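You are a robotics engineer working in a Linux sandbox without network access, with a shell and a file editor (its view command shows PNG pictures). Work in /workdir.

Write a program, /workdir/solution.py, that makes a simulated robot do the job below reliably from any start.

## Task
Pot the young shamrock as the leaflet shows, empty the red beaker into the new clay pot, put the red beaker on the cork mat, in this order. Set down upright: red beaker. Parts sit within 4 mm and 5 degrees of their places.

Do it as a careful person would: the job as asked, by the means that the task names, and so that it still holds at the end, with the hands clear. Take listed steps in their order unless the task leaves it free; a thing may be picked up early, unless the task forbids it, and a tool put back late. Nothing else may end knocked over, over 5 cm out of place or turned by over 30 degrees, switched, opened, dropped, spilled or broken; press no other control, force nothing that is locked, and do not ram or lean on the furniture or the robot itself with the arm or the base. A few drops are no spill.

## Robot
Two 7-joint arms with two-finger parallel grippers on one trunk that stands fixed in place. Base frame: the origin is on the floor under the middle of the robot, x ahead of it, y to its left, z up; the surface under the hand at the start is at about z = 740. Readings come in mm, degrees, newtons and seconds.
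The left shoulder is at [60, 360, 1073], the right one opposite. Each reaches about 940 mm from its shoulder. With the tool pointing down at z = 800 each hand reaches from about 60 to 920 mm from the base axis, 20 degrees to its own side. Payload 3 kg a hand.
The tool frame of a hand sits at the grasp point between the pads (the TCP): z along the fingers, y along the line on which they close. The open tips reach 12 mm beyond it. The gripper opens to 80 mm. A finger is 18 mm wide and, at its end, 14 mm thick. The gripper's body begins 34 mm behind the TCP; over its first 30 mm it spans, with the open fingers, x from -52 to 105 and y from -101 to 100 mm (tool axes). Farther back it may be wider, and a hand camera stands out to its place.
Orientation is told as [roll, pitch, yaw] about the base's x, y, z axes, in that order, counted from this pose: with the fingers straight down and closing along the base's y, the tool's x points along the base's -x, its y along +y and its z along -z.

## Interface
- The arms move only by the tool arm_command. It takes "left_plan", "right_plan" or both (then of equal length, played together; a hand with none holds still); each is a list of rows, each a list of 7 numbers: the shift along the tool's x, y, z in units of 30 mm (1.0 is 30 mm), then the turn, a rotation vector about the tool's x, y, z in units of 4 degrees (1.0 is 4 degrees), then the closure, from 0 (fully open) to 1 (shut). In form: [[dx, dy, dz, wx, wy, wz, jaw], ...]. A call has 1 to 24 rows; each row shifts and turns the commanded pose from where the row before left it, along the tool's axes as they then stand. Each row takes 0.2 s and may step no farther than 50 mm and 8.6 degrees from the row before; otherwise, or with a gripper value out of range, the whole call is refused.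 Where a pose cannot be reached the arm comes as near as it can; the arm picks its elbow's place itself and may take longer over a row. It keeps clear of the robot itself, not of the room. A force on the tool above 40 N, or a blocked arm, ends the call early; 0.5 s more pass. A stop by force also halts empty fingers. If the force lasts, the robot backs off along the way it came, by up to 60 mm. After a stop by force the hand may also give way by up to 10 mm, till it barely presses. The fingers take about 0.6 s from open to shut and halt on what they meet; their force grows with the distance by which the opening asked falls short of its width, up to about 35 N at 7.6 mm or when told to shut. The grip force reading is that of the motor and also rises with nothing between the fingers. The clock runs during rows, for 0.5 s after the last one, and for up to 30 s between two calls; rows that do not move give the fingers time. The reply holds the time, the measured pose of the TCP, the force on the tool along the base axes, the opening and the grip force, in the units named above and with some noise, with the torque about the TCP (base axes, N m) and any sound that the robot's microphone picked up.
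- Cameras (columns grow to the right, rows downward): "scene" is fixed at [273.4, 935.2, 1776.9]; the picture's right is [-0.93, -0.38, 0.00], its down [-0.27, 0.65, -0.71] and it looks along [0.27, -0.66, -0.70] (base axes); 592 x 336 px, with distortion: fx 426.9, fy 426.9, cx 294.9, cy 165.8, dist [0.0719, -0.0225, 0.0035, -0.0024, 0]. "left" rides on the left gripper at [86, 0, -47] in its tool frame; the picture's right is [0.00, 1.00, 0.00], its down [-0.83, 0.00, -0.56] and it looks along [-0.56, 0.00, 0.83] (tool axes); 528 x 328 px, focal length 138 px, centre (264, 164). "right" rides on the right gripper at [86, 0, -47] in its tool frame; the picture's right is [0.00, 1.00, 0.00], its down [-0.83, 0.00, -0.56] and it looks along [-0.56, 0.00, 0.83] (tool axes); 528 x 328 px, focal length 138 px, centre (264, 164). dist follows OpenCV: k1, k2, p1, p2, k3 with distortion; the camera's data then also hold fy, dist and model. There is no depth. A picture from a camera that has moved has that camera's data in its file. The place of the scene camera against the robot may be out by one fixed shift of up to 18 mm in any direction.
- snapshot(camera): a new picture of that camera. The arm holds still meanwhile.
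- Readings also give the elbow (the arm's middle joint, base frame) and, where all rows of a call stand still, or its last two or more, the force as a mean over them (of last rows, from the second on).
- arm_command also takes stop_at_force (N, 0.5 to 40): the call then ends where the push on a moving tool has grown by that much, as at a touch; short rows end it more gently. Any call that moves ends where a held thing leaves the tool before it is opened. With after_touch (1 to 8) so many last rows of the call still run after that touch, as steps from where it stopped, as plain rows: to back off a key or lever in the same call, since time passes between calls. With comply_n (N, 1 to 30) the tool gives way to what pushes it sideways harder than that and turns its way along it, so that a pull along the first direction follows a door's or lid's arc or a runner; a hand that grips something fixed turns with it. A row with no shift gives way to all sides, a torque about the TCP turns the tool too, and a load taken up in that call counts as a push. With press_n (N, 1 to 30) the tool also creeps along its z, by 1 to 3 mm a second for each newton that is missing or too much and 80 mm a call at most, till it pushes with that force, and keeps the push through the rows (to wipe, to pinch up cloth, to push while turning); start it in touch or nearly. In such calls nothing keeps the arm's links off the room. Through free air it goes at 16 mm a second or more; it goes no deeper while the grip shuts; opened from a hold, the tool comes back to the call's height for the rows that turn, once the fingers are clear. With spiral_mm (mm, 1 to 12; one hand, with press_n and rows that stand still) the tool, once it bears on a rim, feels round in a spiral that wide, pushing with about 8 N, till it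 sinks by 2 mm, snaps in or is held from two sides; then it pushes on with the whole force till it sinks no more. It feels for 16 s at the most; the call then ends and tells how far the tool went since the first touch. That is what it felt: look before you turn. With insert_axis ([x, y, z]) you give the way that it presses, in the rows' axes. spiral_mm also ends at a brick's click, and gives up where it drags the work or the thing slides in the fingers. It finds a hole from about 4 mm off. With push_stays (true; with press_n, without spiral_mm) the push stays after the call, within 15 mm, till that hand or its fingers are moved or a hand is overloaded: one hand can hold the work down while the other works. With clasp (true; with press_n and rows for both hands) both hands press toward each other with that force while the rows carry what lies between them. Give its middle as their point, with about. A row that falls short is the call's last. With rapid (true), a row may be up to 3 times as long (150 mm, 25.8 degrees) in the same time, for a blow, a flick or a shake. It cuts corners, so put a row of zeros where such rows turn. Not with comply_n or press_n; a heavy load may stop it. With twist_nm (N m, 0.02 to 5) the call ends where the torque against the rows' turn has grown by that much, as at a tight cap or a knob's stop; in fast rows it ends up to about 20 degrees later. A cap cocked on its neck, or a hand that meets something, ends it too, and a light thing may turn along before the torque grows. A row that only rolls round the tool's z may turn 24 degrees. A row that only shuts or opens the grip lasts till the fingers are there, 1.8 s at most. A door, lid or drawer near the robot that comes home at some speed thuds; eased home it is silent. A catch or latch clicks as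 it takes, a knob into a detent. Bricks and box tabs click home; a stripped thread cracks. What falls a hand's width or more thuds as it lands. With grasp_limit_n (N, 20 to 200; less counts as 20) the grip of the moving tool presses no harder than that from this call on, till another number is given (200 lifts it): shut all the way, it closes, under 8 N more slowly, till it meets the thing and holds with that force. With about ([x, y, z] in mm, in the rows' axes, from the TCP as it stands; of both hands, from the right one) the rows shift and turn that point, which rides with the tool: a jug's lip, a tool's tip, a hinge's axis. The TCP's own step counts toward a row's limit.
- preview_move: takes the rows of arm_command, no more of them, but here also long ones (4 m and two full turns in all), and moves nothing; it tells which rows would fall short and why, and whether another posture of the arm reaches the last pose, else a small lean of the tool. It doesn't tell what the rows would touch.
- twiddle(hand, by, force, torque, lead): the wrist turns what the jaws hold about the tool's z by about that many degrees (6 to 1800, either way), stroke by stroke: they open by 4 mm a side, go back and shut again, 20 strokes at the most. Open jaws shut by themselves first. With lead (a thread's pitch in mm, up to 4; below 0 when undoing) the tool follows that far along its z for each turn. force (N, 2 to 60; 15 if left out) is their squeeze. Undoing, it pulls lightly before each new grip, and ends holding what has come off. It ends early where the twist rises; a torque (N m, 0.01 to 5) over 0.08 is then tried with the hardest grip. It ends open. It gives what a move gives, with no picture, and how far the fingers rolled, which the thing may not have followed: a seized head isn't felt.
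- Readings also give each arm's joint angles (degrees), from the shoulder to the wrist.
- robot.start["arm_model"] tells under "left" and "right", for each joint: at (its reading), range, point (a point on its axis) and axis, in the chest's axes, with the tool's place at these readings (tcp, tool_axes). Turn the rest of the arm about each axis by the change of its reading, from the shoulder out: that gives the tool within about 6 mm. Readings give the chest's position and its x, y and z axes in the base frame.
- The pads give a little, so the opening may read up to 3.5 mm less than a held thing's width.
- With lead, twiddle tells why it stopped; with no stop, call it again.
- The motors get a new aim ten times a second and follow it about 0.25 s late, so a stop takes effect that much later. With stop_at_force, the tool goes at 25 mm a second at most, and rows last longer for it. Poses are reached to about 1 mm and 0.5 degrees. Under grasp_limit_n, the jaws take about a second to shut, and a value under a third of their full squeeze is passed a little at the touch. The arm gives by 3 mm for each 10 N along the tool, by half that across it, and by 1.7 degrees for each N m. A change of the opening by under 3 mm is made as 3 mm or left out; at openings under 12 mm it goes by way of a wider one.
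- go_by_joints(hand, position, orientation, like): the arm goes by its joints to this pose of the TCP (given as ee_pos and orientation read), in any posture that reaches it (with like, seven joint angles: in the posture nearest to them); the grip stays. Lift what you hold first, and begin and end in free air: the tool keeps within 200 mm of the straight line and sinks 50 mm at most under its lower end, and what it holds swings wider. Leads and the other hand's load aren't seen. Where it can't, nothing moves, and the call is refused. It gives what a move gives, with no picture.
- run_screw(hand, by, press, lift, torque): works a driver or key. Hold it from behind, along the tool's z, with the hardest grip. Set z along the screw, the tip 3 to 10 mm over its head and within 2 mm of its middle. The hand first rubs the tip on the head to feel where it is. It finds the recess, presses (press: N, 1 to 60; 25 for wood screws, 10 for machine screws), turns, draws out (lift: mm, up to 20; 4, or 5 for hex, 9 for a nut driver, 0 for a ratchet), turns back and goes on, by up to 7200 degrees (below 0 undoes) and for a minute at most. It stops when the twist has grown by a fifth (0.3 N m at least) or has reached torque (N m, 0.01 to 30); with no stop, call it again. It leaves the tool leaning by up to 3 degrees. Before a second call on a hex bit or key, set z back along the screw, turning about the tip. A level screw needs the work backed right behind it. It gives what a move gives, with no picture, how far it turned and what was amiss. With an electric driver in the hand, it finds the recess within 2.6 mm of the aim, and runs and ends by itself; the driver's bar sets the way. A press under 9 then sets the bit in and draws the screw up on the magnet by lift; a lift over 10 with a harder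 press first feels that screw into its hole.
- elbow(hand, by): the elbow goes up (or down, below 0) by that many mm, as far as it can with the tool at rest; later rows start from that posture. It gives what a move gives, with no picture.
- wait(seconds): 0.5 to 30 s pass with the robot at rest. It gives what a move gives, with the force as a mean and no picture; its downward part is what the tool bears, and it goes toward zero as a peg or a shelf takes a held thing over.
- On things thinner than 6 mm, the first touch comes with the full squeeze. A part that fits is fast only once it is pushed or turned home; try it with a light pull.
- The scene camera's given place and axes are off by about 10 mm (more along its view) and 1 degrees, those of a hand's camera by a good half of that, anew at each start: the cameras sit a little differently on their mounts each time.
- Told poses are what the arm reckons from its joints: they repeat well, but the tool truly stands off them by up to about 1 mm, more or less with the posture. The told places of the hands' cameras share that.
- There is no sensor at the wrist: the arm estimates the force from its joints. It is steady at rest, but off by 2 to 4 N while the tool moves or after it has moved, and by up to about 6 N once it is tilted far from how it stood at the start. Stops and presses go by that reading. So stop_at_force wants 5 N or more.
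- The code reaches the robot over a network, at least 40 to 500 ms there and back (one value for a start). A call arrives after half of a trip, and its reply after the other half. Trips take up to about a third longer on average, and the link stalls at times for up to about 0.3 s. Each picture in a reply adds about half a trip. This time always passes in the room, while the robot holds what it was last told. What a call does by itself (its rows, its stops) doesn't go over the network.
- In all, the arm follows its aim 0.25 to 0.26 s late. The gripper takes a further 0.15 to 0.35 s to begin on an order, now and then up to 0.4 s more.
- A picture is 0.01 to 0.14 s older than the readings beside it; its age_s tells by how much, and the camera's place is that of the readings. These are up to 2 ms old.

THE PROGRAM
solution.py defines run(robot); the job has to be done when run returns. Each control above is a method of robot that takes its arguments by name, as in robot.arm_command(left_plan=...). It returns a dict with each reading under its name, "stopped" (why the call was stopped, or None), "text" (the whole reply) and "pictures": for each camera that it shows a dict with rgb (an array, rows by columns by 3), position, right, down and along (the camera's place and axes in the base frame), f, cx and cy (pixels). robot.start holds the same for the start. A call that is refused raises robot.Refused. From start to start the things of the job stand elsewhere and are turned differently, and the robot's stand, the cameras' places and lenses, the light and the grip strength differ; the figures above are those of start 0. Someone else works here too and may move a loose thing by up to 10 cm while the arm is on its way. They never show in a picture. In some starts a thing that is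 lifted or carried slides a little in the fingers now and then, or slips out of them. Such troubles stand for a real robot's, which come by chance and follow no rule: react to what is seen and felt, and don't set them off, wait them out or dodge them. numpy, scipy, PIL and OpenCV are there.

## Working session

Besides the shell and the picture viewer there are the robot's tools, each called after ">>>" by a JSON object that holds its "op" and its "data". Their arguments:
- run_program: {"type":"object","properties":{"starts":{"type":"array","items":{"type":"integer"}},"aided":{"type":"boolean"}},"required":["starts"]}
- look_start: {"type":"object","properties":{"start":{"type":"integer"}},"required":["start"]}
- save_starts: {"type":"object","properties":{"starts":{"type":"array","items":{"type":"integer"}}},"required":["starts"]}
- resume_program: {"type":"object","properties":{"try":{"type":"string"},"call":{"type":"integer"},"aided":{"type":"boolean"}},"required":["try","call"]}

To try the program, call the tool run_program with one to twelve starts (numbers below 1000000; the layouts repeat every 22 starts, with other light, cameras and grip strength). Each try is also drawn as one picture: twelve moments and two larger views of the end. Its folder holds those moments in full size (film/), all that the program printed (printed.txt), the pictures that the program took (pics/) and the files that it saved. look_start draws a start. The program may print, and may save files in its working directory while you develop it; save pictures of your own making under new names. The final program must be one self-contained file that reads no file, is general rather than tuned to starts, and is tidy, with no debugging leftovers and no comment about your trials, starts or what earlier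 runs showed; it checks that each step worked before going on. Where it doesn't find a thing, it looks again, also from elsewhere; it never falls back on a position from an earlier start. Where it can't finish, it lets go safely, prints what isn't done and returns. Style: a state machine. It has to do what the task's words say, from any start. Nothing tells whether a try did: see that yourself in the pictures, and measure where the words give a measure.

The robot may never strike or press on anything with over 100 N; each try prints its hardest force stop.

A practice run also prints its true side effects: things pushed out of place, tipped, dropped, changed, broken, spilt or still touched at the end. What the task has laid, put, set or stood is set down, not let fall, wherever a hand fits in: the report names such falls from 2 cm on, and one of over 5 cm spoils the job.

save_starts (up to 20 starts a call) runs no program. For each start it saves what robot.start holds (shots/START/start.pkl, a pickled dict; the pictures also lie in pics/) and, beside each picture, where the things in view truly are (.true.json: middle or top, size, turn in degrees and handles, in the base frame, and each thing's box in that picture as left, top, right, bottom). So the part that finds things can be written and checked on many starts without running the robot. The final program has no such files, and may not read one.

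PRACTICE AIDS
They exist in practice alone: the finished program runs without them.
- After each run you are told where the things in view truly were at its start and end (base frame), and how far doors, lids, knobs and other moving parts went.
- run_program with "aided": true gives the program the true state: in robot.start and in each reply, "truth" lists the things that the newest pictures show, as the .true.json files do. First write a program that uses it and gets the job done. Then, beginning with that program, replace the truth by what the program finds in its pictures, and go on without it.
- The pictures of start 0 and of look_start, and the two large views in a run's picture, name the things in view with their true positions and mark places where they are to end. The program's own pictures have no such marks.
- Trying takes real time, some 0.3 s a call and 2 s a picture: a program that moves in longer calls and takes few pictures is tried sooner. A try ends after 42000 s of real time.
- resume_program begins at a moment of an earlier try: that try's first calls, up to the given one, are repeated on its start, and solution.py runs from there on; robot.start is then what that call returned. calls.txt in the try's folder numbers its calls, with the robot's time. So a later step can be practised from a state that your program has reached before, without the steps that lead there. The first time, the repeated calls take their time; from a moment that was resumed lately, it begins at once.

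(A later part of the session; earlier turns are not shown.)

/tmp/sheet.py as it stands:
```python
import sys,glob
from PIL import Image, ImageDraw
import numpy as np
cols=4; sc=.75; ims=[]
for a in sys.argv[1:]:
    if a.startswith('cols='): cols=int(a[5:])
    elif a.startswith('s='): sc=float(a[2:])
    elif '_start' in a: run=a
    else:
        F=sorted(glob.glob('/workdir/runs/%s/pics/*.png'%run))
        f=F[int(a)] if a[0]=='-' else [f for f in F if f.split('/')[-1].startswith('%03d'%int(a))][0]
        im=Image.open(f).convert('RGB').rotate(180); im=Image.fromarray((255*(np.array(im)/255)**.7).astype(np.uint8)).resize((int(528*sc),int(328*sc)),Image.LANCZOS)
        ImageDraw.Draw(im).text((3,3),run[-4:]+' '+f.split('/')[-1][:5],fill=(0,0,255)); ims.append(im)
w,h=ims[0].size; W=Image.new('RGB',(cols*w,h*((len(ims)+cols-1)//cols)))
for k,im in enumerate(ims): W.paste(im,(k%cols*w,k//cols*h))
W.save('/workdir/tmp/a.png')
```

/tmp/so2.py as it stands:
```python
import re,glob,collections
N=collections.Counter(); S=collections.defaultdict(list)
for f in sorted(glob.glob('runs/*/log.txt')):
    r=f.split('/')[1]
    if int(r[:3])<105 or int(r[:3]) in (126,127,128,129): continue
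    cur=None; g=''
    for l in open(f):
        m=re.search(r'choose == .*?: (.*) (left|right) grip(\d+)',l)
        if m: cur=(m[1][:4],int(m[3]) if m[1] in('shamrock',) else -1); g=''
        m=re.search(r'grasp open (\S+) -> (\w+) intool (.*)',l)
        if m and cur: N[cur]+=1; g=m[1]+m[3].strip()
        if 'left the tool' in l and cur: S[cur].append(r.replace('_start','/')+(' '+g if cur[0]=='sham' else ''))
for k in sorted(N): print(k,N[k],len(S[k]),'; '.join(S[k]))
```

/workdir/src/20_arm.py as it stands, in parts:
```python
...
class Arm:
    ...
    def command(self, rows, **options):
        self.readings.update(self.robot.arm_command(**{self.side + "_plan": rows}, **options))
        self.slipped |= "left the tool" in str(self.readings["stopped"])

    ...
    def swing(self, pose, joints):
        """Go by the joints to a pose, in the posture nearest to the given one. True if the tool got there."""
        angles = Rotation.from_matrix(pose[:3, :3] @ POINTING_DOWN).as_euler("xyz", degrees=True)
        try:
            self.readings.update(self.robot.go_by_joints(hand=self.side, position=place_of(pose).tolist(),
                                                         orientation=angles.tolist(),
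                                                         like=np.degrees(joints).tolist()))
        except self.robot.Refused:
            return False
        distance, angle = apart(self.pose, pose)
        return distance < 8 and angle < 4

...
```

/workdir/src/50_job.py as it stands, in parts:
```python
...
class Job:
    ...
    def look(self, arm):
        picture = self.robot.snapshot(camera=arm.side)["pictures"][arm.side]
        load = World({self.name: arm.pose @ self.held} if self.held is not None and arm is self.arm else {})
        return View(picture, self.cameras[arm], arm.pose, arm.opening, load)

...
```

View /workdir/runs/179_start1066/film.png

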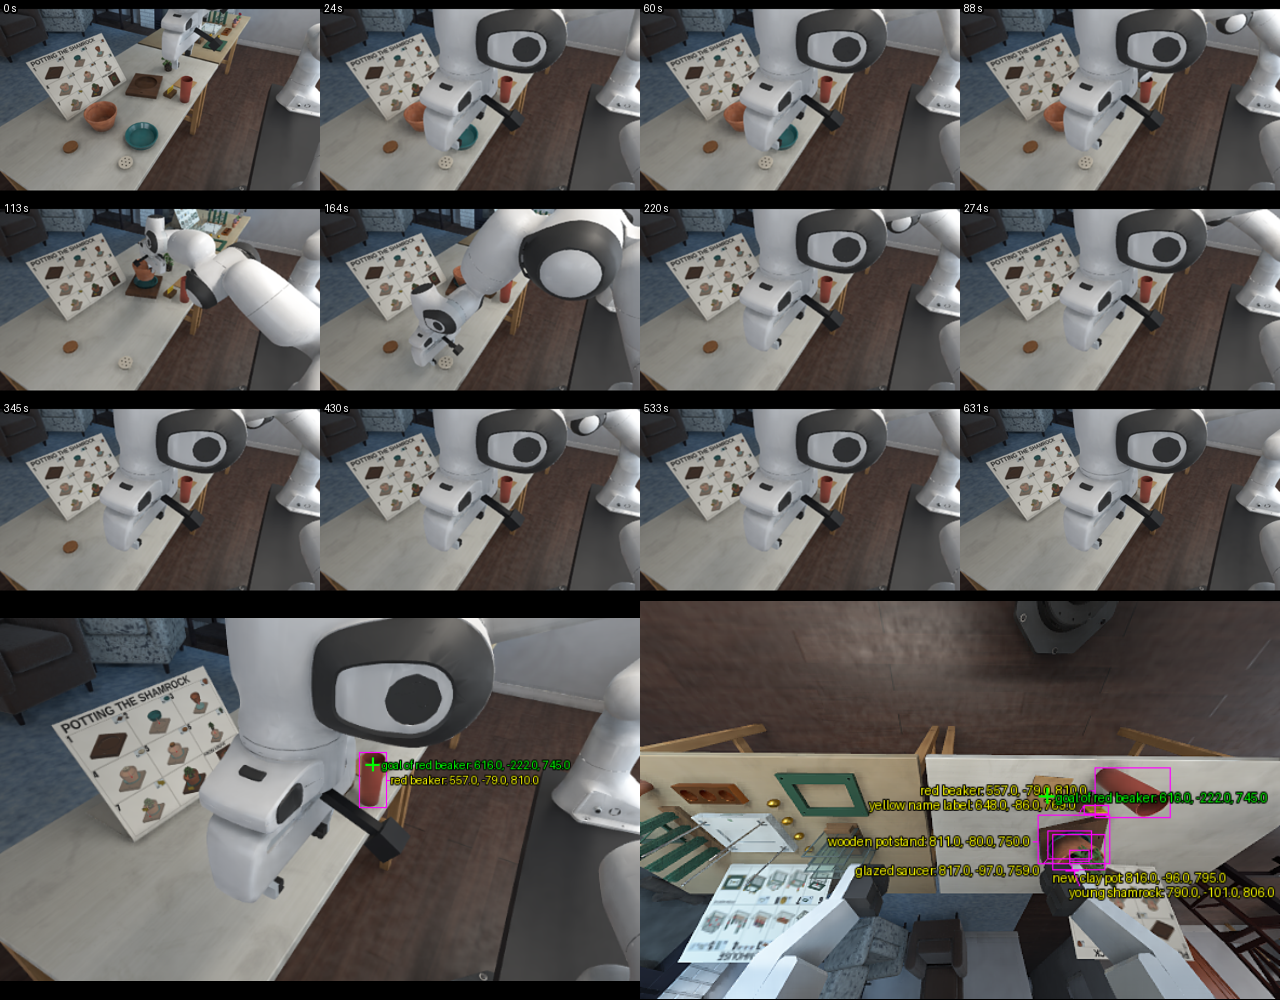

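```bash
cd /workdir; ls runs/179_start1066/pics/*.png | sed 's/.*\///' | tr '\n' ' ' | tail -c 900; echo; awk '{print $1,$2,$4}' runs/179_start1066/calls.txt | tail -110 | tr '\n' ';' | sed 's/arm_command/A/g; s/snapshot/S/g; s/go_by_joints/J/g'; python3 /tmp/sheet.py 179_start1066 cols=4 s=.75 -32 -31 -30 -29 -28 -27 -26 -25 -24 -23 -22 -21 -20 -19 -18 -17; python3 /tmp/so2.py | cut -c1-600
```

```text
ft.png 214_left.png 216_left.png 223_left.png 231_right.png 233_right.png 235_right.png 240_right.png 242_right.png 253_right.png 258_right.png 260_right.png 262_right.png 264_right.png 269_right.png 271_right.png 281_right.png 283_right.png 285_right.png 288_right.png 290_right.png 292_right.png 294_right.png 296_right.png 298_right.png 302_right.png 304_right.png 306_right.png 309_right.png 311_right.png 313_right.png 315_right.png 317_right.png 319_right.png 323_right.png 325_right.png 327_right.png 330_right.png 332_right.png 337_right.png 339_right.png 341_right.png 345_right.png 347_right.png 349_right.png 352_right.png 354_right.png 357_right.png 359_right.png 361_right.png 363_right.png 367_right.png 369_right.png 371_right.png 373_right.png 376_right.png 379_right.png 381_right.png 383_right.png 387_right.png 389_right.png 391_right.png 393_right.png 395_right.png 401_right.png 
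250 480.4 A;251 480.5 S;252 485.2 A;253 485.2 S;254 487.7 A;255 487.8 S;256 489.8 A;257 489.9 S;258 491.6 A;259 491.6 S;260 493.3 A;261 495.3 A;262 498.4 A;263 498.4 S;264 500.5 A;265 500.6 S;266 503.8 A;267 503.8 S;268 505.6 A;269 505.7 S;270 507.3 A;271 507.4 S;272 512.0 A;273 512.1 S;274 516.0 A;275 516.0 S;276 518.0 A;277 518.1 S;278 519.8 A;279 519.9 S;280 521.5 A;281 523.5 A;282 525.6 A;283 525.7 S;284 527.7 A;285 527.8 S;286 531.0 A;287 531.1 S;288 532.9 A;289 533.0 S;290 534.6 A;291 534.7 S;292 535.9 A;293 540.3 J;294 541.3 A;295 542.3 A;296 542.3 S;297 545.8 A;298 545.9 S;299 547.9 A;300 548.0 S;301 550.0 A;302 551.9 A;303 554.3 A;304 554.4 S;305 556.5 A;306 556.5 S;307 559.7 A;308 559.8 S;309 561.6 A;310 561.6 S;311 563.5 A;312 563.5 S;313 566.8 A;314 570.0 A;315 570.0 S;316 573.8 A;317 573.8 S;318 575.9 A;319 575.9 S;320 577.6 A;321 577.7 S;322 579.4 A;323 581.4 A;324 583.5 A;325 583.6 S;326 585.3 A;327 585.3 S;328 588.1 A;329 588.2 S;330 590.0 A;331 590.1 S;332 591.9 A;333 591.9 S;334 595.2 A;335 598.4 A;336 598.4 S;337 601.7 A;338 601.8 S;339 603.8 A;340 603.9 S;341 605.9 A;342 607.9 A;343 610.3 A;344 610.3 S;345 612.4 A;346 612.4 S;347 615.6 A;348 615.7 S;349 617.5 A;350 617.6 S;351 619.2 A;352 619.3 S;353 620.5 A;354 624.1 J;355 625.1 A;356 626.1 A;357 626.1 S;358 627.6 A;359 630.6 J;('beak', -1) 216 0 
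('coir', -1) 134 11 106/2; 109/313; 112/322; 125/350; 133/334; 134/1013; 134/338; 143/334; 143/334; 173/2007; 173/2018
('drai', -1) 141 15 112/313; 112/322; 120/334; 132/1004; 132/1013; 133/1013; 133/1013; 133/1013; 134/327; 134/350; 134/374; 143/1013; 143/350; 173/2007; 173/2020
('labe', -1) 203 2 143/350; 173/2010
('pot', -1) 124 4 109/319; 109/319; 125/345; 173/2020
('sauc', -1) 111 5 132/1014; 143/1024; 144/382; 173/2007; 173/2018
('sham', 0) 111 3 112/317 34.7[ 1.6 -3.5  2.5]; 133/350 32.0[-1.4  1.5 -0.3]; 143/350 36.7[2.  0.2 0.5]
('sham', 1) 17 0 
('sham', 2) 59 2 134/327 35.3[14.8  4.4 19.5]; 134/382 
('sham', 4) 1 0 
('sham', 6) 18 4 134/338 34.3[-0.8  2.8  2.4]; 134/404 37.7[ 5.1 -1.2  2.2]; 143/338 31.3[-3.1  4.1  5.9]; 143/382 35.7[0.6 2.4 2.3]
('sham', 100) 4 0 
('sham', 102) 7 3 171/1049 ; 171/1049 ; 171/1049 
('sham', 103) 7 2 162/1051 ; 168/1044 33.0[-23.4   2.6   2.4]
('sham', 104) 1 0 
('sham', 107) 4 1 168/1044 
('sham', 114) 1 0 
('sham', 116) 1 0 
('sham', 131) 3 1 172/1028 
('stan', -1) 40 3 106/6; 113/328; 143/350
```

View /workdir/tmp/a.png

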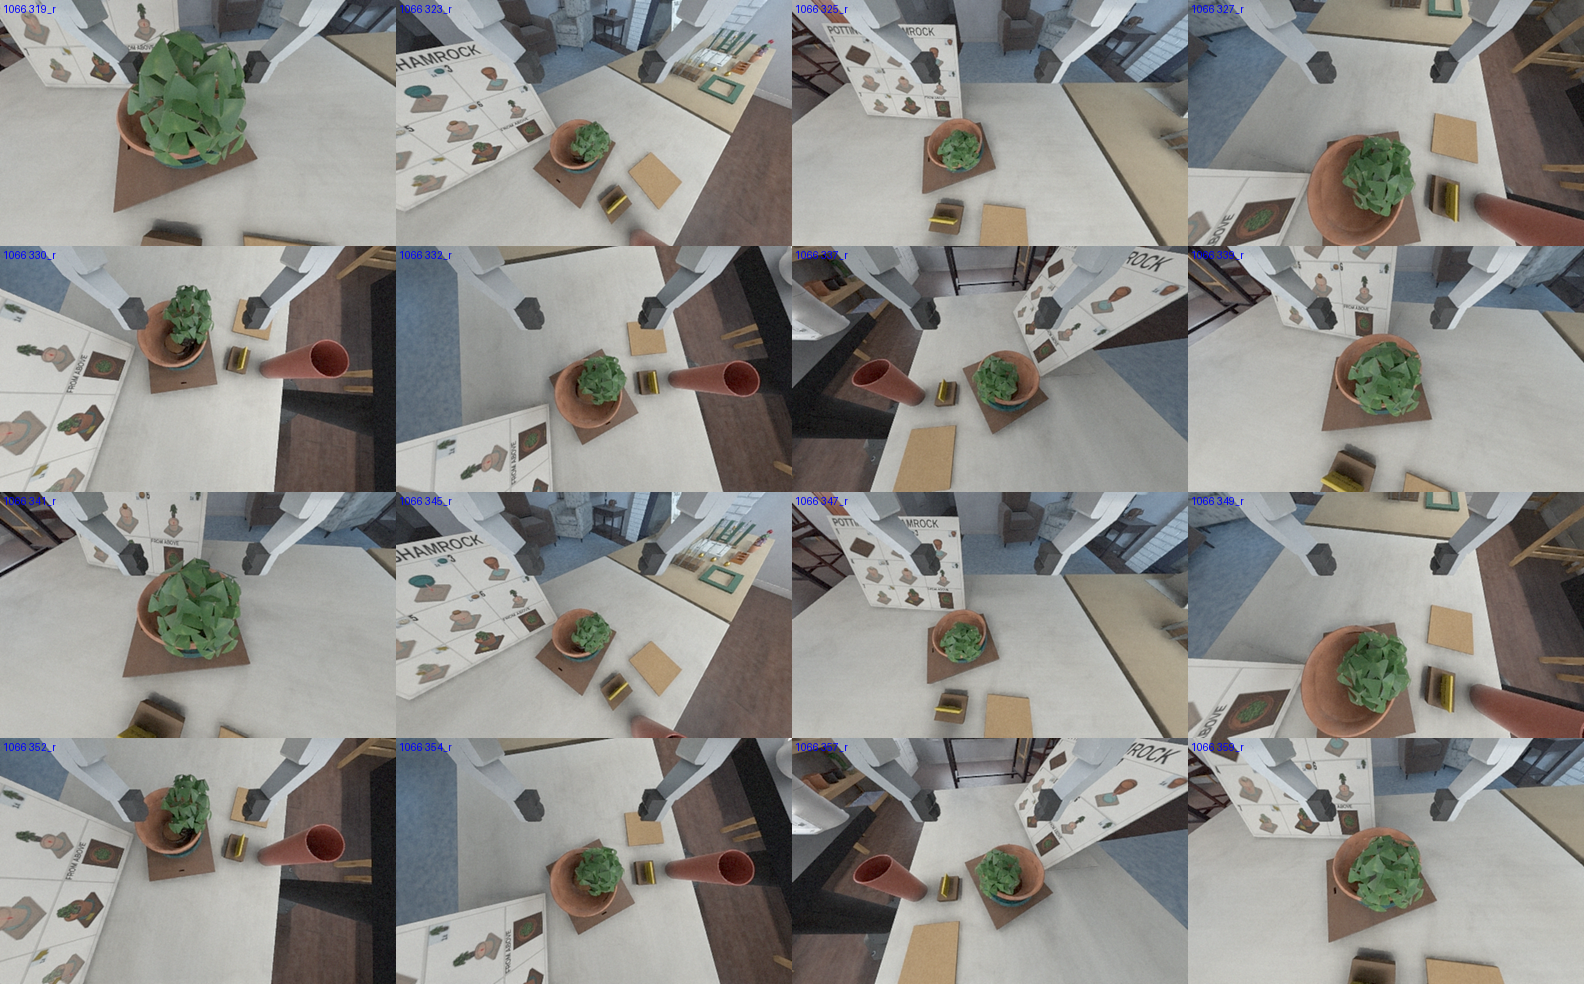

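```bash
cd /workdir; awk '{print $1,$2,$4}' runs/179_start1066/calls.txt | sed -n '195,252p' | tr '\n' ';' | sed 's/arm_command/A/g; s/snapshot/S/g; s/go_by_joints/J/g'; python3 /tmp/sheet.py 179_start1066 cols=4 s=.75 253 258 260 262 264 269 271 281 283 285 288 290 292 294 296 298; cat runs/179_start1066/pics/269_right.json; ls runs/179_start1066
```

```text
195 401.1 A;196 401.2 S;197 402.9 A;198 402.9 S;199 404.6 A;200 404.7 S;201 405.8 A;202 408.0 A;203 409.5 A;204 409.6 S;205 414.1 A;206 414.2 S;207 415.4 A;208 419.6 A;209 420.9 A;210 421.9 A;211 423.8 A;212 425.8 A;213 428.7 J;214 429.7 A;215 433.9 A;216 434.0 S;217 436.1 A;218 440.5 J;219 441.6 A;220 446.0 A;221 446.1 S;222 447.4 A;223 447.4 S;224 449.3 A;225 449.4 S;226 451.1 A;227 451.1 S;228 452.2 A;229 454.6 A;230 456.1 A;231 456.2 S;232 459.6 A;233 459.6 S;234 460.9 A;235 462.3 A;236 463.5 A;237 464.8 A;238 466.8 A;239 468.0 A;240 469.5 J;241 470.5 A;242 471.5 A;243 471.5 S;244 473.6 A;245 473.6 S;246 476.9 A;247 476.9 S;248 478.7 A;249 478.8 S;250 480.4 A;251 480.5 S;252 485.2 A;{"position": [691.1, -257.1, 880.3], "right": [0.5913, 0.8064, 0.0035], "down": [0.4449, -0.3297, 0.8327], "along": [0.6727, -0.4908, -0.5538], "f": 138.4, "cx": 264.0, "cy": 164.0, "age_s": 0.025}calls.txt
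film
film.png
pics
printed.txt
solution.py
```

View /workdir/tmp/a.png

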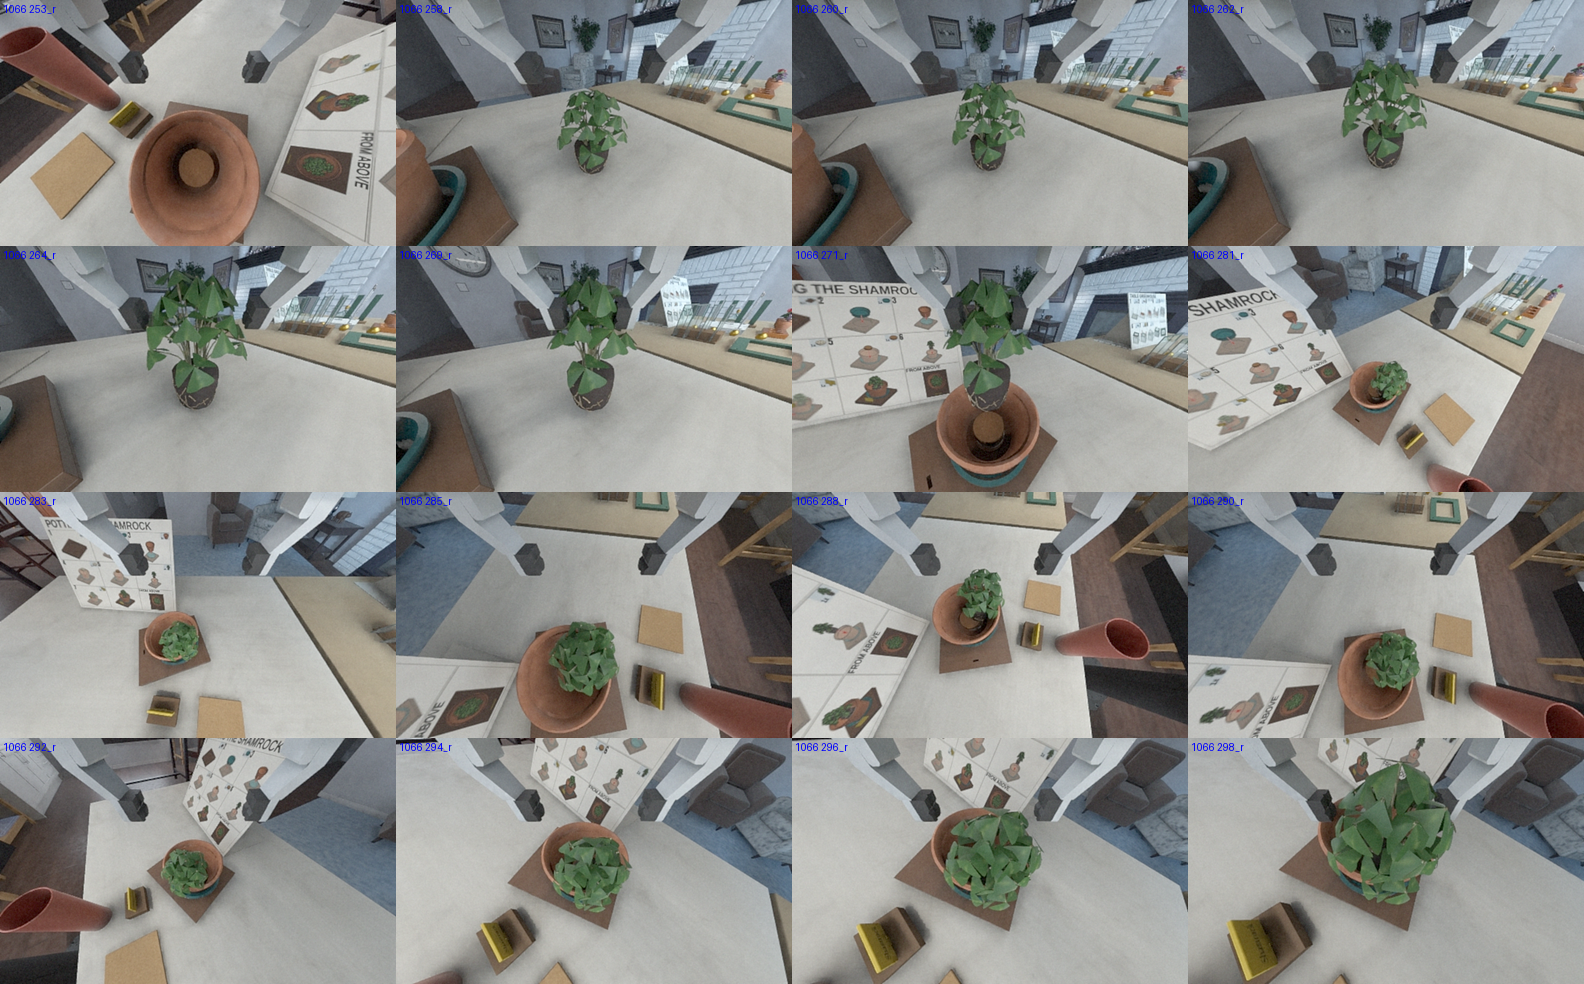

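```bash
cd /workdir; cat src/30_eyes.py
```

```text
# ------------------------------------------------------------------------------------------------------ vision

# Spans of hue, saturation and brightness, all from logarithms of the colour against that of the table top.
ANY = (-999.0, 999.0)
COLOURS = {
    "stand": ((20, 42), (0.17, 0.45), (-2.2, -0.35)),
    "wood": ((10, 55), (0.07, 0.6), ANY),
    "saucer": ((174, 200), (0.17, 9.0), ANY),
    "glaze": ((150, 215), (0.06, 9.0), ANY),
    "pot": ((21, 37), (0.38, 9.0), ANY),
    "lit clay": ((15, 42), (0.22, 9.0), (-0.45, 9.0)),
    "drainage disc": ((28, 80), (0.027, 0.13), (-1.3, 9.0)),
    "pale": (ANY, (-1.0, 0.25), (-1.3, 9.0)),
    "coir disc": ((39, 52), (0.42, 0.85), ANY),
    "shamrock": (ANY, (-1.0, 0.25), (-9.0, -0.7)),
    "black": (ANY, ANY, (-9.0, -2.2)),
    "leaves": ((108, 150), (0.2, 9.0), ANY),
    "label": ((71, 92), (0.45, 9.0), ANY),
    "block": ((38, 57), (0.18, 0.46), (-2.0, -0.38)),
    "beaker": ((0, 19), (0.36, 9.0), ANY),
    "mat": ((50, 63), (0.29, 0.5), (-0.8, 0.3)),
    "leaflet": (ANY, (-1.0, 0.3), (-0.3, 9.0)),
}

# What tells the inside of an outline from the outside, where that is not just the thing's colour against white.
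TONES = {"stand": {"wood": 1}, "saucer": {"glaze": 1}, "pot": {"pot": 1, "lit clay": 1, "leaflet": -0.5},
         "drainage disc": {"drainage disc": 0.5, "pale": 0.5},
         "shamrock": {"shamrock": 1, "black": 1, "leaves": 1, "leaflet": -0.5}}

# How each thing is searched for: the colour and height of slices through it, and the turns to try.
SEARCHES = {
    "saucer": ([("saucer", 25)], [0]),
    "pot": ([("pot", 10), ("pot", 45), ("pot", 84)], [0]),
    "beaker": ([("beaker", 10), ("beaker", 70), ("beaker", 135)], [0]),
    "stand": ([("stand", 20)], range(0, 180, 5)),
    "mat": ([("mat", 5)], range(0, 90, 5)),
    "shamrock": ([("shamrock", 8), ("leaves", 80), ("leaves", 100)], [0]),
    "label": ([("label", 22), ("label", 40)], range(-180, 0, 8)),
    "leaflet": ([("leaflet", 130), ("leaflet", 180), ("leaflet", 230)], range(-114, -65, 3)),
    "coir disc": ([("coir disc", 12)], [0]),
    "block": ([("block", 21)], range(0, 180, 8)),
}
TABLE_REGION = ((500.0, 1130.0), (-660.0, 660.0))
LEAFLET_REGION = ((840.0, 1200.0), (-660.0, 660.0))

# How far a fit may shift and turn a pose along and about its own axes.
RESTING = (20.0, 20.0, 0.0, 0.0, 0.0, 10.0)
NUDGED = (3.0, 3.0, 0.0, 0.0, 0.0, 1.0)
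TUMBLED = (20.0, 20.0, 20.0, 20.0, 20.0, 0.0)
MOUNTED = (4.0, 4.0, 8.0, 0.6, 0.6, 0.6)

# How many pixels from an outline its edges are looked for, round by round.
NEAR = (6, 4, 2, 1.5)
FAR = (14, 9, *NEAR)
WIDE = (32, 22, *FAR)

# The radius of the shamrock's leaves as seen from straight above, all the way round from its x axis.
FOLIAGE = (43.1, 43.4, 46.0, 49.2, 44.6, 36.5, 39.9, 44.7, 44.6, 46.8, 49.2, 47.0, 42.3, 37.9, 41.2, 41.6, 42.9, 44.0,
           46.4, 43.3, 39.9, 41.7, 42.3, 43.6, 46.8, 47.5, 44.5, 37.7, 38.1, 42.9, 42.4, 43.5, 45.0, 48.4, 40.5, 40.4)

# Heights above the shamrock's foot: of its lowest leaf, of its widest part, and of the camera that looks down on it.
LOWEST_LEAF, FOLIAGE_HEIGHT, FOLIAGE_EYE = 38.0, 80.0, 240.0

# The holes in the drainage disc, and the height at which the beaker's brim shows from just above it.
HOLES = np.vstack([ring(0, 0, 1), ring(16, 0, 6)])
BRIM = 140.4

# A measured pose, the share of what was looked at that bears it out, and how many points of it were in sight.
Fit = namedtuple("Fit", "pose support count")
SURE, GONE, FEW = 0.55, 0.3, 40

# How near to a camera an edge is still of use, and the weight of a fit's first guess against the edges.
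NEAREST, PRIOR = 30.0, 10.0


class Camera:
    """What has been learnt about a hand camera: its true seat on the mount, and the colour it gives the table."""

    def __init__(self):
        self.mount, self.white = np.eye(4), None


class View:
    """One picture of a hand camera."""

    def __init__(self, picture, camera, tool, opening, load=None):
        self.rgb, self.camera, self.tool, self.opening = picture["rgb"].astype(np.float32), camera, tool, opening
        self.load = load or World()
        self.told = frame(apply(tool, LENS[None])[0], np.column_stack([picture[k] for k in ("right", "down", "along")]))
        self.focal, self.centre = picture["f"], np.array([picture["cx"], picture["cy"]]) - 0.5
        self.maps = {}

    @property
    def eye(self):
        return place_of(self.told @ self.camera.mount)

    def project(self, points, mount=None):
        """The pixels of points; those behind the camera land far outside of the picture."""
        pose = self.told @ (self.camera.mount if mount is None else mount)
        local = (points - place_of(pose)) @ pose[:3, :3]
        return np.clip(local[..., :2] / np.maximum(local[..., 2:], 1e-3) * self.focal + self.centre, -2e4, 2e4)

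    def likeness(self, colour, softness=1.0):
        """How much each pixel looks like a colour, from 0 to 1."""
        if (colour, softness) not in self.maps:
            rgb = cv2.GaussianBlur(self.rgb, (0, 0), 0.6) / self.camera.white
            red, green, blue = np.moveaxis(np.log(rgb + 0.02), -1, 0)
            hue = (np.degrees(np.arctan2(green - blue, red - green)) + 90) % 360 - 90
            features = hue, np.hypot(green - blue, red - green), np.log(rgb.mean(axis=-1) + 0.02)
            result = np.ones_like(hue)
            for feature, (low, high), soft in zip(features, COLOURS[colour], (5.0, 0.008 + 0.12 * features[1], 0.2)):
                result *= np.clip(0.5 + np.minimum(feature - low, high - feature) / (soft * softness), 0.0, 1.0)
            self.maps[colour, softness] = result.astype(np.float32)
        return self.maps[colour, softness]

    def unhidden(self, margin, subject=None):
        """1 where the own gripper, grown by a margin, and its load, unless that is the subject, hide nothing."""
        mask = np.ones(self.rgb.shape[:2], np.float32)
        solids = [apply(self.tool, corners(np.array(box) + (-margin, margin)))
                  for box in fingers(self.opening) + [((-20, 20), (-100, 100), (-40, -34))]]
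        solids += [apply(pose, SHAPES[name].skin) for name, pose in self.load.without(subject).items()]
        for solid in solids:
            cv2.fillConvexPoly(mask, cv2.convexHull(np.rint(self.project(solid)).astype(np.int32)), 0.0)
        return mask

    @staticmethod
    def sample(image, pixels):
        return map_coordinates(image, [pixels[..., 1], pixels[..., 0]], order=1)

    def in_sight(self, points, world):
        """Whether no thing stands between each point and the camera."""
        lengths = np.minimum(np.arange(3.0, 300.0, 3.0), np.linalg.norm(self.eye - points, axis=1)[:, None])
        rays = points[:, None] + unit(self.eye - points)[:, None] * lengths[..., None]
        return world.distance(rays, 2.0, table=False).min(axis=1, initial=2.0) > 0.5

    def shown(self, points, world):
        """The pixels of those points that nothing hides."""
        pixels = self.project(points)
        return pixels[(self.sample(self.unhidden(2), pixels) > 0.99) & self.in_sight(points, world)]

    def outline(self, name, pose, world):
        """Points of a thing on its outline, as far as nothing hides them, with their pixels and outward normals."""
        unhidden = cv2.erode(self.unhidden(1.5, name), np.ones((3, 3)), borderValue=0)
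        parts, polygons = [(np.zeros((0, 3)), np.zeros((0, 2)))], []
        for hull in SHAPES[name].hulls:
            hull = hull[apply(inverse(self.told) @ pose, hull)[:, 2] > NEAREST / 3]
            if len(hull) < 4:
                continue
            pixels = self.project(apply(pose, hull)).astype(np.float32)
            loop = cv2.convexHull(pixels, returnPoints=False)[:, 0]
            loop = np.append(loop, loop[0])
            shares = np.linspace(0, 1, 32, endpoint=False)[:, None, None]
            points = (hull[loop[:-1]] * (1 - shares) + hull[loop[1:]] * shares).swapaxes(0, 1).reshape(-1, 3)
            steps = np.repeat(np.diff(pixels[loop], axis=0), len(shares), axis=0)
            track = self.project(apply(pose, points)).clip(0, unhidden.shape[::-1])
            walked = np.concatenate([[0.0], np.cumsum(np.linalg.norm(np.diff(track, axis=0), axis=1) + 1e-6)])
            marks = np.arange(0.5, walked[-1], max(1.5, walked[-1] / 250))
            points = np.column_stack([np.interp(marks, walked, axis) for axis in points.T])
            parts.append((points, unit(steps[np.searchsorted(walked, marks) - 1][:, ::-1] * (1, -1))))
            polygons.append(pixels[loop])
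        points, normals = (np.vstack(column) for column in zip(*parts))
        placed = apply(pose, points)
        pixels = self.project(placed)
        free = np.minimum(*(self.sample(unhidden, pixels + side * normals) for side in (3, -3))) > 0.99
        free &= apply(inverse(self.told), placed)[:, 2] > NEAREST
        free &= (points[:, 2] < LOWEST_LEAF) | (name != "shamrock")
        for polygon in polygons if len(polygons) > 1 else []:
            free &= np.array([cv2.pointPolygonTest(polygon, tuple(p), False) < 0 for p in pixels + normals], bool)
        free[free] = self.in_sight(placed[free], world.without(name))
        return points[free], pixels[free], normals[free]

    def edges(self, colour, pixels, normals, reach):
        """How far along each normal the colour ends, and where such an edge was found."""
        steps = np.arange(-reach - 3, reach + 3.01, 0.25)
        line = pixels[:, None] + steps[:, None] * normals[:, None]
        rgb = np.stack([self.sample(self.rgb[..., c], line) for c in range(3)], axis=-1)
        rgb = 3 * rgb - 2 * self.camera.white * np.mean(rgb / self.camera.white, axis=-1, keepdims=True)
        tones = TONES.get(colour, {colour: 1, "leaflet": -0.5})
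        inner = np.minimum(1.0, sum(share * self.likeness(tone, 6) for tone, share in tones.items()))
        like = np.cumsum(self.sample(inner, line), axis=1)
        contrast = np.linalg.norm(rgb[:, 15:-9] - rgb[:, 9:-15], axis=-1)
        ending = (like[:, 9:-15] - like[:, :-24] - like[:, 24:] + like[:, 15:-9]) / 9
        peak = np.zeros(contrast.shape, bool)
        peak[:, 1:-1] = (contrast[:, 1:-1] >= contrast[:, :-2]) & (contrast[:, 1:-1] >= contrast[:, 2:])
        score = peak * (contrast > 4) * (ending > 0.05) * ending * contrast
        score *= 1 - 0.4 * (steps[12:-12] / reach) ** 2
        best = score.argmax(axis=1).clip(1, score.shape[1] - 2)
        before, top, after = (np.take_along_axis(contrast, best[:, None] + k, axis=1)[:, 0] for k in (-1, 0, 1))
        fraction = np.clip(0.5 * (before - after) / np.minimum(before - 2 * top + after, -1e-6), -1, 1)
        return steps[best + 12] + 0.25 * fraction, score.max(axis=1, initial=0.0) > 0


def grid_of(region, cell):
    return np.stack(np.meshgrid(*(np.arange(low, high, cell) for low, high in region), indexing="ij"), axis=-1)


def raised(grid, z):
    return np.concatenate([grid, np.full(grid.shape[:-1] + (1,), float(z))], axis=-1)


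def learn_white(views):
    """The table top is the commonest pale colour at the table's height."""
    points = raised(grid_of(((540, 900), (-500, 500)), 8), TABLE).reshape(-1, 3)
    samples = []
    for view in views:
        pixels = view.project(points)
        pixels = pixels[view.sample(view.unhidden(12), pixels) > 0.99]
        samples.append(np.column_stack([view.sample(view.rgb[..., c], pixels) for c in range(3)]))
    samples = np.vstack(samples)
    white = np.median(samples, axis=0)
    for _ in range(3):
        white = np.median(samples[np.ptp(np.log((samples + 2) / white), axis=1) < 0.08], axis=0)
    return white


def search(name, views, world, region=TABLE_REGION, base=TABLE, margin=2.0):
    """The free place where slices through a thing best match its colours in the views, and how well they do."""
    slices, yaws = SEARCHES[name]
    shape, cell = SHAPES[name], 8.0 if name == "leaflet" else 3.0
    grid = grid_of(region, cell)
    half = int(shape.radius / cell) + 8
    local = grid_of([(-half * cell, (half + 0.5) * cell)] * 2, cell)
    scores = np.zeros((len(yaws),) + grid.shape[:2], np.float32)
    for colour, height in slices:
        points = raised(grid, base + height)
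        total, weight = np.zeros(grid.shape[:2], np.float32), np.zeros(grid.shape[:2], np.float32)
        for view in views:
            pixels = view.project(points).astype(np.float32)
            trust = cv2.remap(view.unhidden(margin), pixels, None, cv2.INTER_LINEAR)
            trust *= (300 / np.linalg.norm(points - view.eye, axis=-1)) ** 2
            total += trust * cv2.remap(view.likeness(colour), pixels, None, cv2.INTER_LINEAR)
            weight += trust
        plan = total / (weight + 0.05)
        for score, yaw in zip(scores, yaws):
            section = raised(local, height) @ turning(UP * yaw)
            solid = shape.distance(section) < cell * 0.6
            inside = cv2.fillConvexPoly(np.zeros(solid.shape, np.uint8), cv2.convexHull(
                cv2.findNonZero(solid.astype(np.uint8))), 1)
            gap = cv2.distanceTransform(1 - inside, cv2.DIST_L2, 3)
            around = (gap > 1.5) & (gap < 5)
            if name == "leaflet":
                # Only the ends of a board tell it from what lies before and behind it.
                around &= np.abs(section[..., 0]) > 215
                inside[np.abs(section[..., 0]) < 165] = 0
            kernel = inside / inside.sum() - 0.7 * around / around.sum()
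            score += cv2.filter2D(plan, -1, kernel.astype(np.float32), borderType=cv2.BORDER_CONSTANT) / len(slices)
    scores[:, world.without(name, "mat", "block").distance(raised(grid, base + 10), 30.0, table=False) < 8] = 0
    turn, row, column = np.unravel_index(scores.argmax(), scores.shape)
    return upright(*grid[row, column], base, yaws[turn]), float(scores.max())


def fit(views, world, freedom, reaches=NEAR, cameras=(), about=None):
    """Fit the outlines of some things, and the mounts of some cameras, to the edges in the views.

    The freedom of each thing is told along and about its own axes, or those of the frame given as about.
    """
    starts = {**{name: world[name] for name in freedom}, **{camera: camera.mount for camera in cameras}}
    spreads = {**freedom, **dict.fromkeys(cameras, MOUNTED)}
    unknowns = [(key, axis) for key in starts for axis in np.flatnonzero(spreads[key])]
    values = np.zeros(len(unknowns))

    def pose_at(key, values):
        change = np.zeros(6)
        for (owner, axis), value in zip(unknowns, values):
            if owner == key:
                change[axis] = value * spreads[key][axis]
        pivot = starts[key] if about is None else about
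        return pivot @ frame(change[:3], turning(change[3:])) @ inverse(pivot) @ starts[key]

    def misses(group, values):
        view, name, points, targets, normals = group
        mount = pose_at(view.camera, values) if view.camera in cameras else None
        return np.sum((view.project(apply(pose_at(name, values), points), mount) - targets) * normals, axis=1)

    for reach in reaches:
        groups, counts = [], dict.fromkeys(freedom, 0)
        for view, name in product(views, freedom):
            points, pixels, normals = view.outline(name, pose_at(name, values), world)
            # From very near, a millimetre is more than a pixel and counts as the unit of error.
            zoom = np.maximum(1.0, view.focal / np.linalg.norm(apply(pose_at(name, values), points) - view.eye, axis=1))
            offsets, found = view.edges(name, pixels, normals, reach * (np.median(zoom) if len(zoom) else 1.0))
            counts[name] += len(points)
            targets = pixels + offsets[:, None] * normals
            groups.append((view, name, points[found], targets[found], (normals / zoom[:, None])[found]))
        errors = np.concatenate([misses(group, values) for group in groups])
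        slopes = np.column_stack([np.concatenate([
            (misses(group, values + 0.01 * nudge) - misses(group, values)) / 0.01
            if key in (group[1], group[0].camera) else np.zeros(len(group[2])) for group in groups])
            for (key, _), nudge in zip(unknowns, np.eye(len(unknowns)))])
        step = np.zeros(len(unknowns))
        for scale in reach * np.array([1.0, 0.5, 0.3, 0.2, 0.2]):
            weighted = slopes.T / (1 + ((errors + slopes @ step) / scale) ** 2)
            step = -np.linalg.solve(weighted @ slopes + PRIOR * np.eye(len(step)), weighted @ errors + PRIOR * values)
        values += step
        for camera in cameras:
            camera.mount = pose_at(camera, values)
    close = dict.fromkeys(freedom, 0)
    for group in groups:
        close[group[1]] += int(np.sum(np.abs(misses(group, values)) < 0.9))
    return {name: Fit(pose_at(name, values), close[name] / max(counts[name], 1), counts[name]) for name in freedom}


def darkness(views, world, points):
    """How dark some points look in red, against the table, in the views that show them; 0 if none does."""
    levels = np.concatenate([view.sample(view.rgb[..., 0], view.shown(points, world)) / view.camera.white[0]
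                             for view in views])
    return 1 - np.median(levels) if len(levels) else 0.0


def fit_holes(views, region, ground):
    """The drainage disc's pose in a region of a plane, from its seven holes: its colour is too like the table's."""
    grid, patch = grid_of(region, 1.0), raised(grid_of([(-19, 20)] * 2, 1.0), 0)
    fits = []
    for view in views:
        pixels = view.project(apply(ground, raised(grid, SHAPES["drainage disc"].height))).astype(np.float32)
        plan = np.log(cv2.remap(view.rgb[..., 1], pixels, None, cv2.INTER_LINEAR) + 5)
        spread = np.sqrt(np.abs(cv2.blur(plan ** 2, (39, 39)) - cv2.blur(plan, (39, 39)) ** 2) + 1e-4)
        for yaw in range(0, 60, 6):
            holes = np.exp(-np.sum((patch[..., None, :] - apply(upright(yaw=yaw), HOLES)) ** 2, axis=-1) / 7).sum(-1)
            match = cv2.filter2D(plan, -1, (holes.mean() - holes) / (holes.std() * holes.size)) / spread
            place = np.average(grid.reshape(-1, 2), axis=0, weights=np.exp(40 * (match - match.max())).ravel())
            fits.append(Fit(ground @ upright(*place), float(match.max()), match.size))
    return max(fits, key=lambda each: each.support)


def fit_fallen(name, views, world, place):
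    """The pose of a round thing that stands level near a place on the table, leans on something or lies on its side."""
    def fitted(pose, freedom, reaches):
        result = fit(views, world.moved(name, pose), {name: freedom}, reaches)[name]
        possible = world.distance(apply(result.pose, SHAPES[name].skin)).min() > -5
        return result._replace(support=result.support * (possible and result.count >= FEW))

    starts = [world.settled(name, frame(place + UP * height)) for height in (0, 60)]
    for tilt, azimuth in product((20, 65), range(0, 360, 30)):
        skin = SHAPES[name].skin @ turning(-tilt * heading(azimuth))
        starts.append(frame(place - (*skin[:, :2].mean(axis=0), skin[:, 2].min()), turning(tilt * heading(azimuth))))
    tumbled = max((fitted(pose, TUMBLED, FAR[:2] + FAR) for pose in starts), key=lambda each: each.support)
    level = fitted(world.settled(name, shifted(tumbled.pose, UP * 5)), RESTING, NEAR)
    return level if level.support > tumbled.support - 0.1 else tumbled


def share(views, colour, points, radius):
    """How much of a colour the views show within about a radius of each point."""
    def cloud(view):
        size = radius * view.focal / np.linalg.norm(points.mean(axis=0) - view.eye)
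        return cv2.GaussianBlur(view.likeness(colour) * view.unhidden(2), (0, 0), size / 2)

    return np.mean([view.sample(cloud(view), view.project(points)) for view in views], axis=0)


def fit_toppled(views, world, place):
    """The pose of a shamrock that lies or leans near a place, from where its leaves and its root ball show."""
    points = place + grid_of([(-80, 81), (-80, 81), (20, 170)], 3.0).reshape(-1, 3)
    green = share(views, "leaves", points, 50)
    # The lowest leaves are lost in the shade, so the others seem too high.
    leaves = points[green.argmax()] - UP * 6
    # The ball rests on something, and may be hidden behind the leaves.
    ways = unit(grid_of([(-14.5, 15)] * 3, 1.0).reshape(-1, 3))
    balls = np.vstack([leaves + ways * (length, length, 50) for length in (66, 70, 74, 78)])
    unrest = np.abs(world.distance(balls) - 26)
    balls = balls[unrest < unrest.min() + 6]
    ball = balls[np.argmax(share(views, "shamrock", balls, 25) + 0.9 * share(views, "leaves", balls, 25))]
    axis = unit(leaves - ball)
    level = unit(np.cross(axis, UP))
    pose = frame(ball - 26 * axis, np.column_stack([level, np.cross(axis, level), axis]))
    return Fit(pose, 2.5 * green.max(), len(balls))


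def fit_label(views, world, place):
    """The pose of the label where it lies or leans near a place."""
    def fitted(pose, play):
        return fit(views, world.moved("label", pose), {"label": (20, 20, 20, play, 20, play)}, FAR)["label"]

    points = place + grid_of([(-60, 61), (-60, 61), (2, 45)], 3.0).reshape(-1, 3)
    middle = frame(points[share(views, "label", points, 25).argmax()])
    flat, leant = (max((fitted(middle @ upright(yaw=yaw) @ LYING["label"], play) for yaw in range(0, 360, 30)),
                       key=lambda each: each.support) for play in (0, 20))
    result = flat if flat.support > leant.support - 0.1 else fitted(fitted(leant.pose, 20).pose, 20)
    gap = world.distance(apply(result.pose, SHAPES["label"].skin)).min()
    return result._replace(pose=shifted(result.pose, UP * -gap))


def fit_foliage(view, pose):
    """The shamrock's pose from the outline of its leaves in a view from above."""
    known = np.fft.rfft(FOLIAGE)[:len(FOLIAGE) // 2] * 2 / len(FOLIAGE)
    circles = np.array([ring(radius, FOLIAGE_HEIGHT, 180) for radius in np.arange(28.25, 58.0, 0.5)])
    # This measure of green is blind to both the grey of the table and the red of the pot.
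    green = view.rgb / view.camera.white @ (-0.31, 1.0, -0.69) * cv2.dilate(view.likeness("leaves"), np.ones((5, 5)))
    place = place_of(pose)
    usual = max(np.median(view.sample(green, view.project(circles[:16] + place))), 0.03)
    cover = green / np.maximum(cv2.dilate(green, np.ones((5, 5))), 0.4 * usual)
    for _ in range(6):
        covered = np.clip((view.sample(cover, view.project(circles + place)) - 0.3) / 0.4, 0.0, 1.0)
        outline = 28 + 0.5 * np.maximum.accumulate(covered[::-1]).sum(axis=0)
        seen = np.fft.rfft(outline)[:len(known)] * 2 / len(outline)
        matches = np.fft.irfft(np.concatenate([[0, 0], (seen * known.conj())[2:]]), 360) * 180
        yaw = matches.argmax()
        offset = seen[1] - known[1] * np.exp(-1j * np.radians(yaw))
        place = place + (offset.real, -offset.imag, 0.0)
    likeness = matches.max() / (np.linalg.norm(seen[2:]) * np.linalg.norm(known[2:]) + 1e-6)
    return Fit(upright(*place, yaw), likeness ** 2 * (abs(seen[0] - known[0]) < 10), len(outline))


def fit_brim(view):
    """The held beaker's pose from how far up its far wall the red reaches: the lens is too near to see more."""
    pose, heights = view.load["beaker"], np.arange(115.0, 165.0, 0.25)
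    away = bearing(view.tool[:3, 2] @ pose[:3, :3])
    wall = np.array([28.5 * heading(away + aside) for aside in range(-50, 51, 5)])[:, None] + heights[:, None] * UP
    red = view.sample(view.likeness("beaker"), view.project(apply(pose, wall)))
    # Glare and soil only ever make the wall seem lower, and a tipped beaker only slides toward its mouth.
    height = np.percentile(heights[np.cumsum(red - 0.5, axis=1).argmax(axis=1)], 75)
    slide = np.clip(height - BRIM, -9.0 * (pose[2, 2] > 0.5), 9.0)
    return Fit(pose @ frame(UP * slide * (abs(slide) > 1.5)), np.mean(red[:, :20] > 0.5), len(wall))


def surroundings(pose, span):
    return [(centre - span, centre + span) for centre in place_of(pose)[:2]]


def fit_leaves(view, world):
    """How much green there is where the shamrock's leaves are thought to be."""
    pose = world["shamrock"]
    heart = view.shown(apply(pose, np.vstack([ring(30, 90, 30), ring(20, 105, 30)])), world.without("shamrock"))
    green = cv2.dilate(view.likeness("leaves"), np.ones((5, 5)))
    return Fit(pose, view.sample(green, heart).sum() / max(len(heart), 1), len(heart))


def measure(name, view, world, freedom=NUDGED, about=None):
    """The pose of a thing near the place where it is thought to be."""
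    if name == "drainage disc" and name not in view.load:
        holes = view.shown(apply(world[name], ring(18, SHAPES[name].height, FEW + 4)), world.without(name))
        return fit_holes([view], [(-30, 30)] * 2, world[name])._replace(count=len(holes))
    # The camera's own height is a little uncertain, so a thing may seem to float; its size tells how far it is.
    floating, best = np.maximum(freedom, (0, 0, 3, 0, 0, 0)), None
    for reaches in [NEAR] if freedom is NUDGED else [NEAR, FAR, WIDE]:
        if not best or best.support < 0.8:
            result = fit([view], world, {name: floating}, reaches, about=about)[name]
            best = result if not best or result.support > best.support + 0.03 else best
    return best._replace(pose=shifted(best.pose, UP * (world[name] - best.pose)[2, 3] * (not freedom[2])))
```

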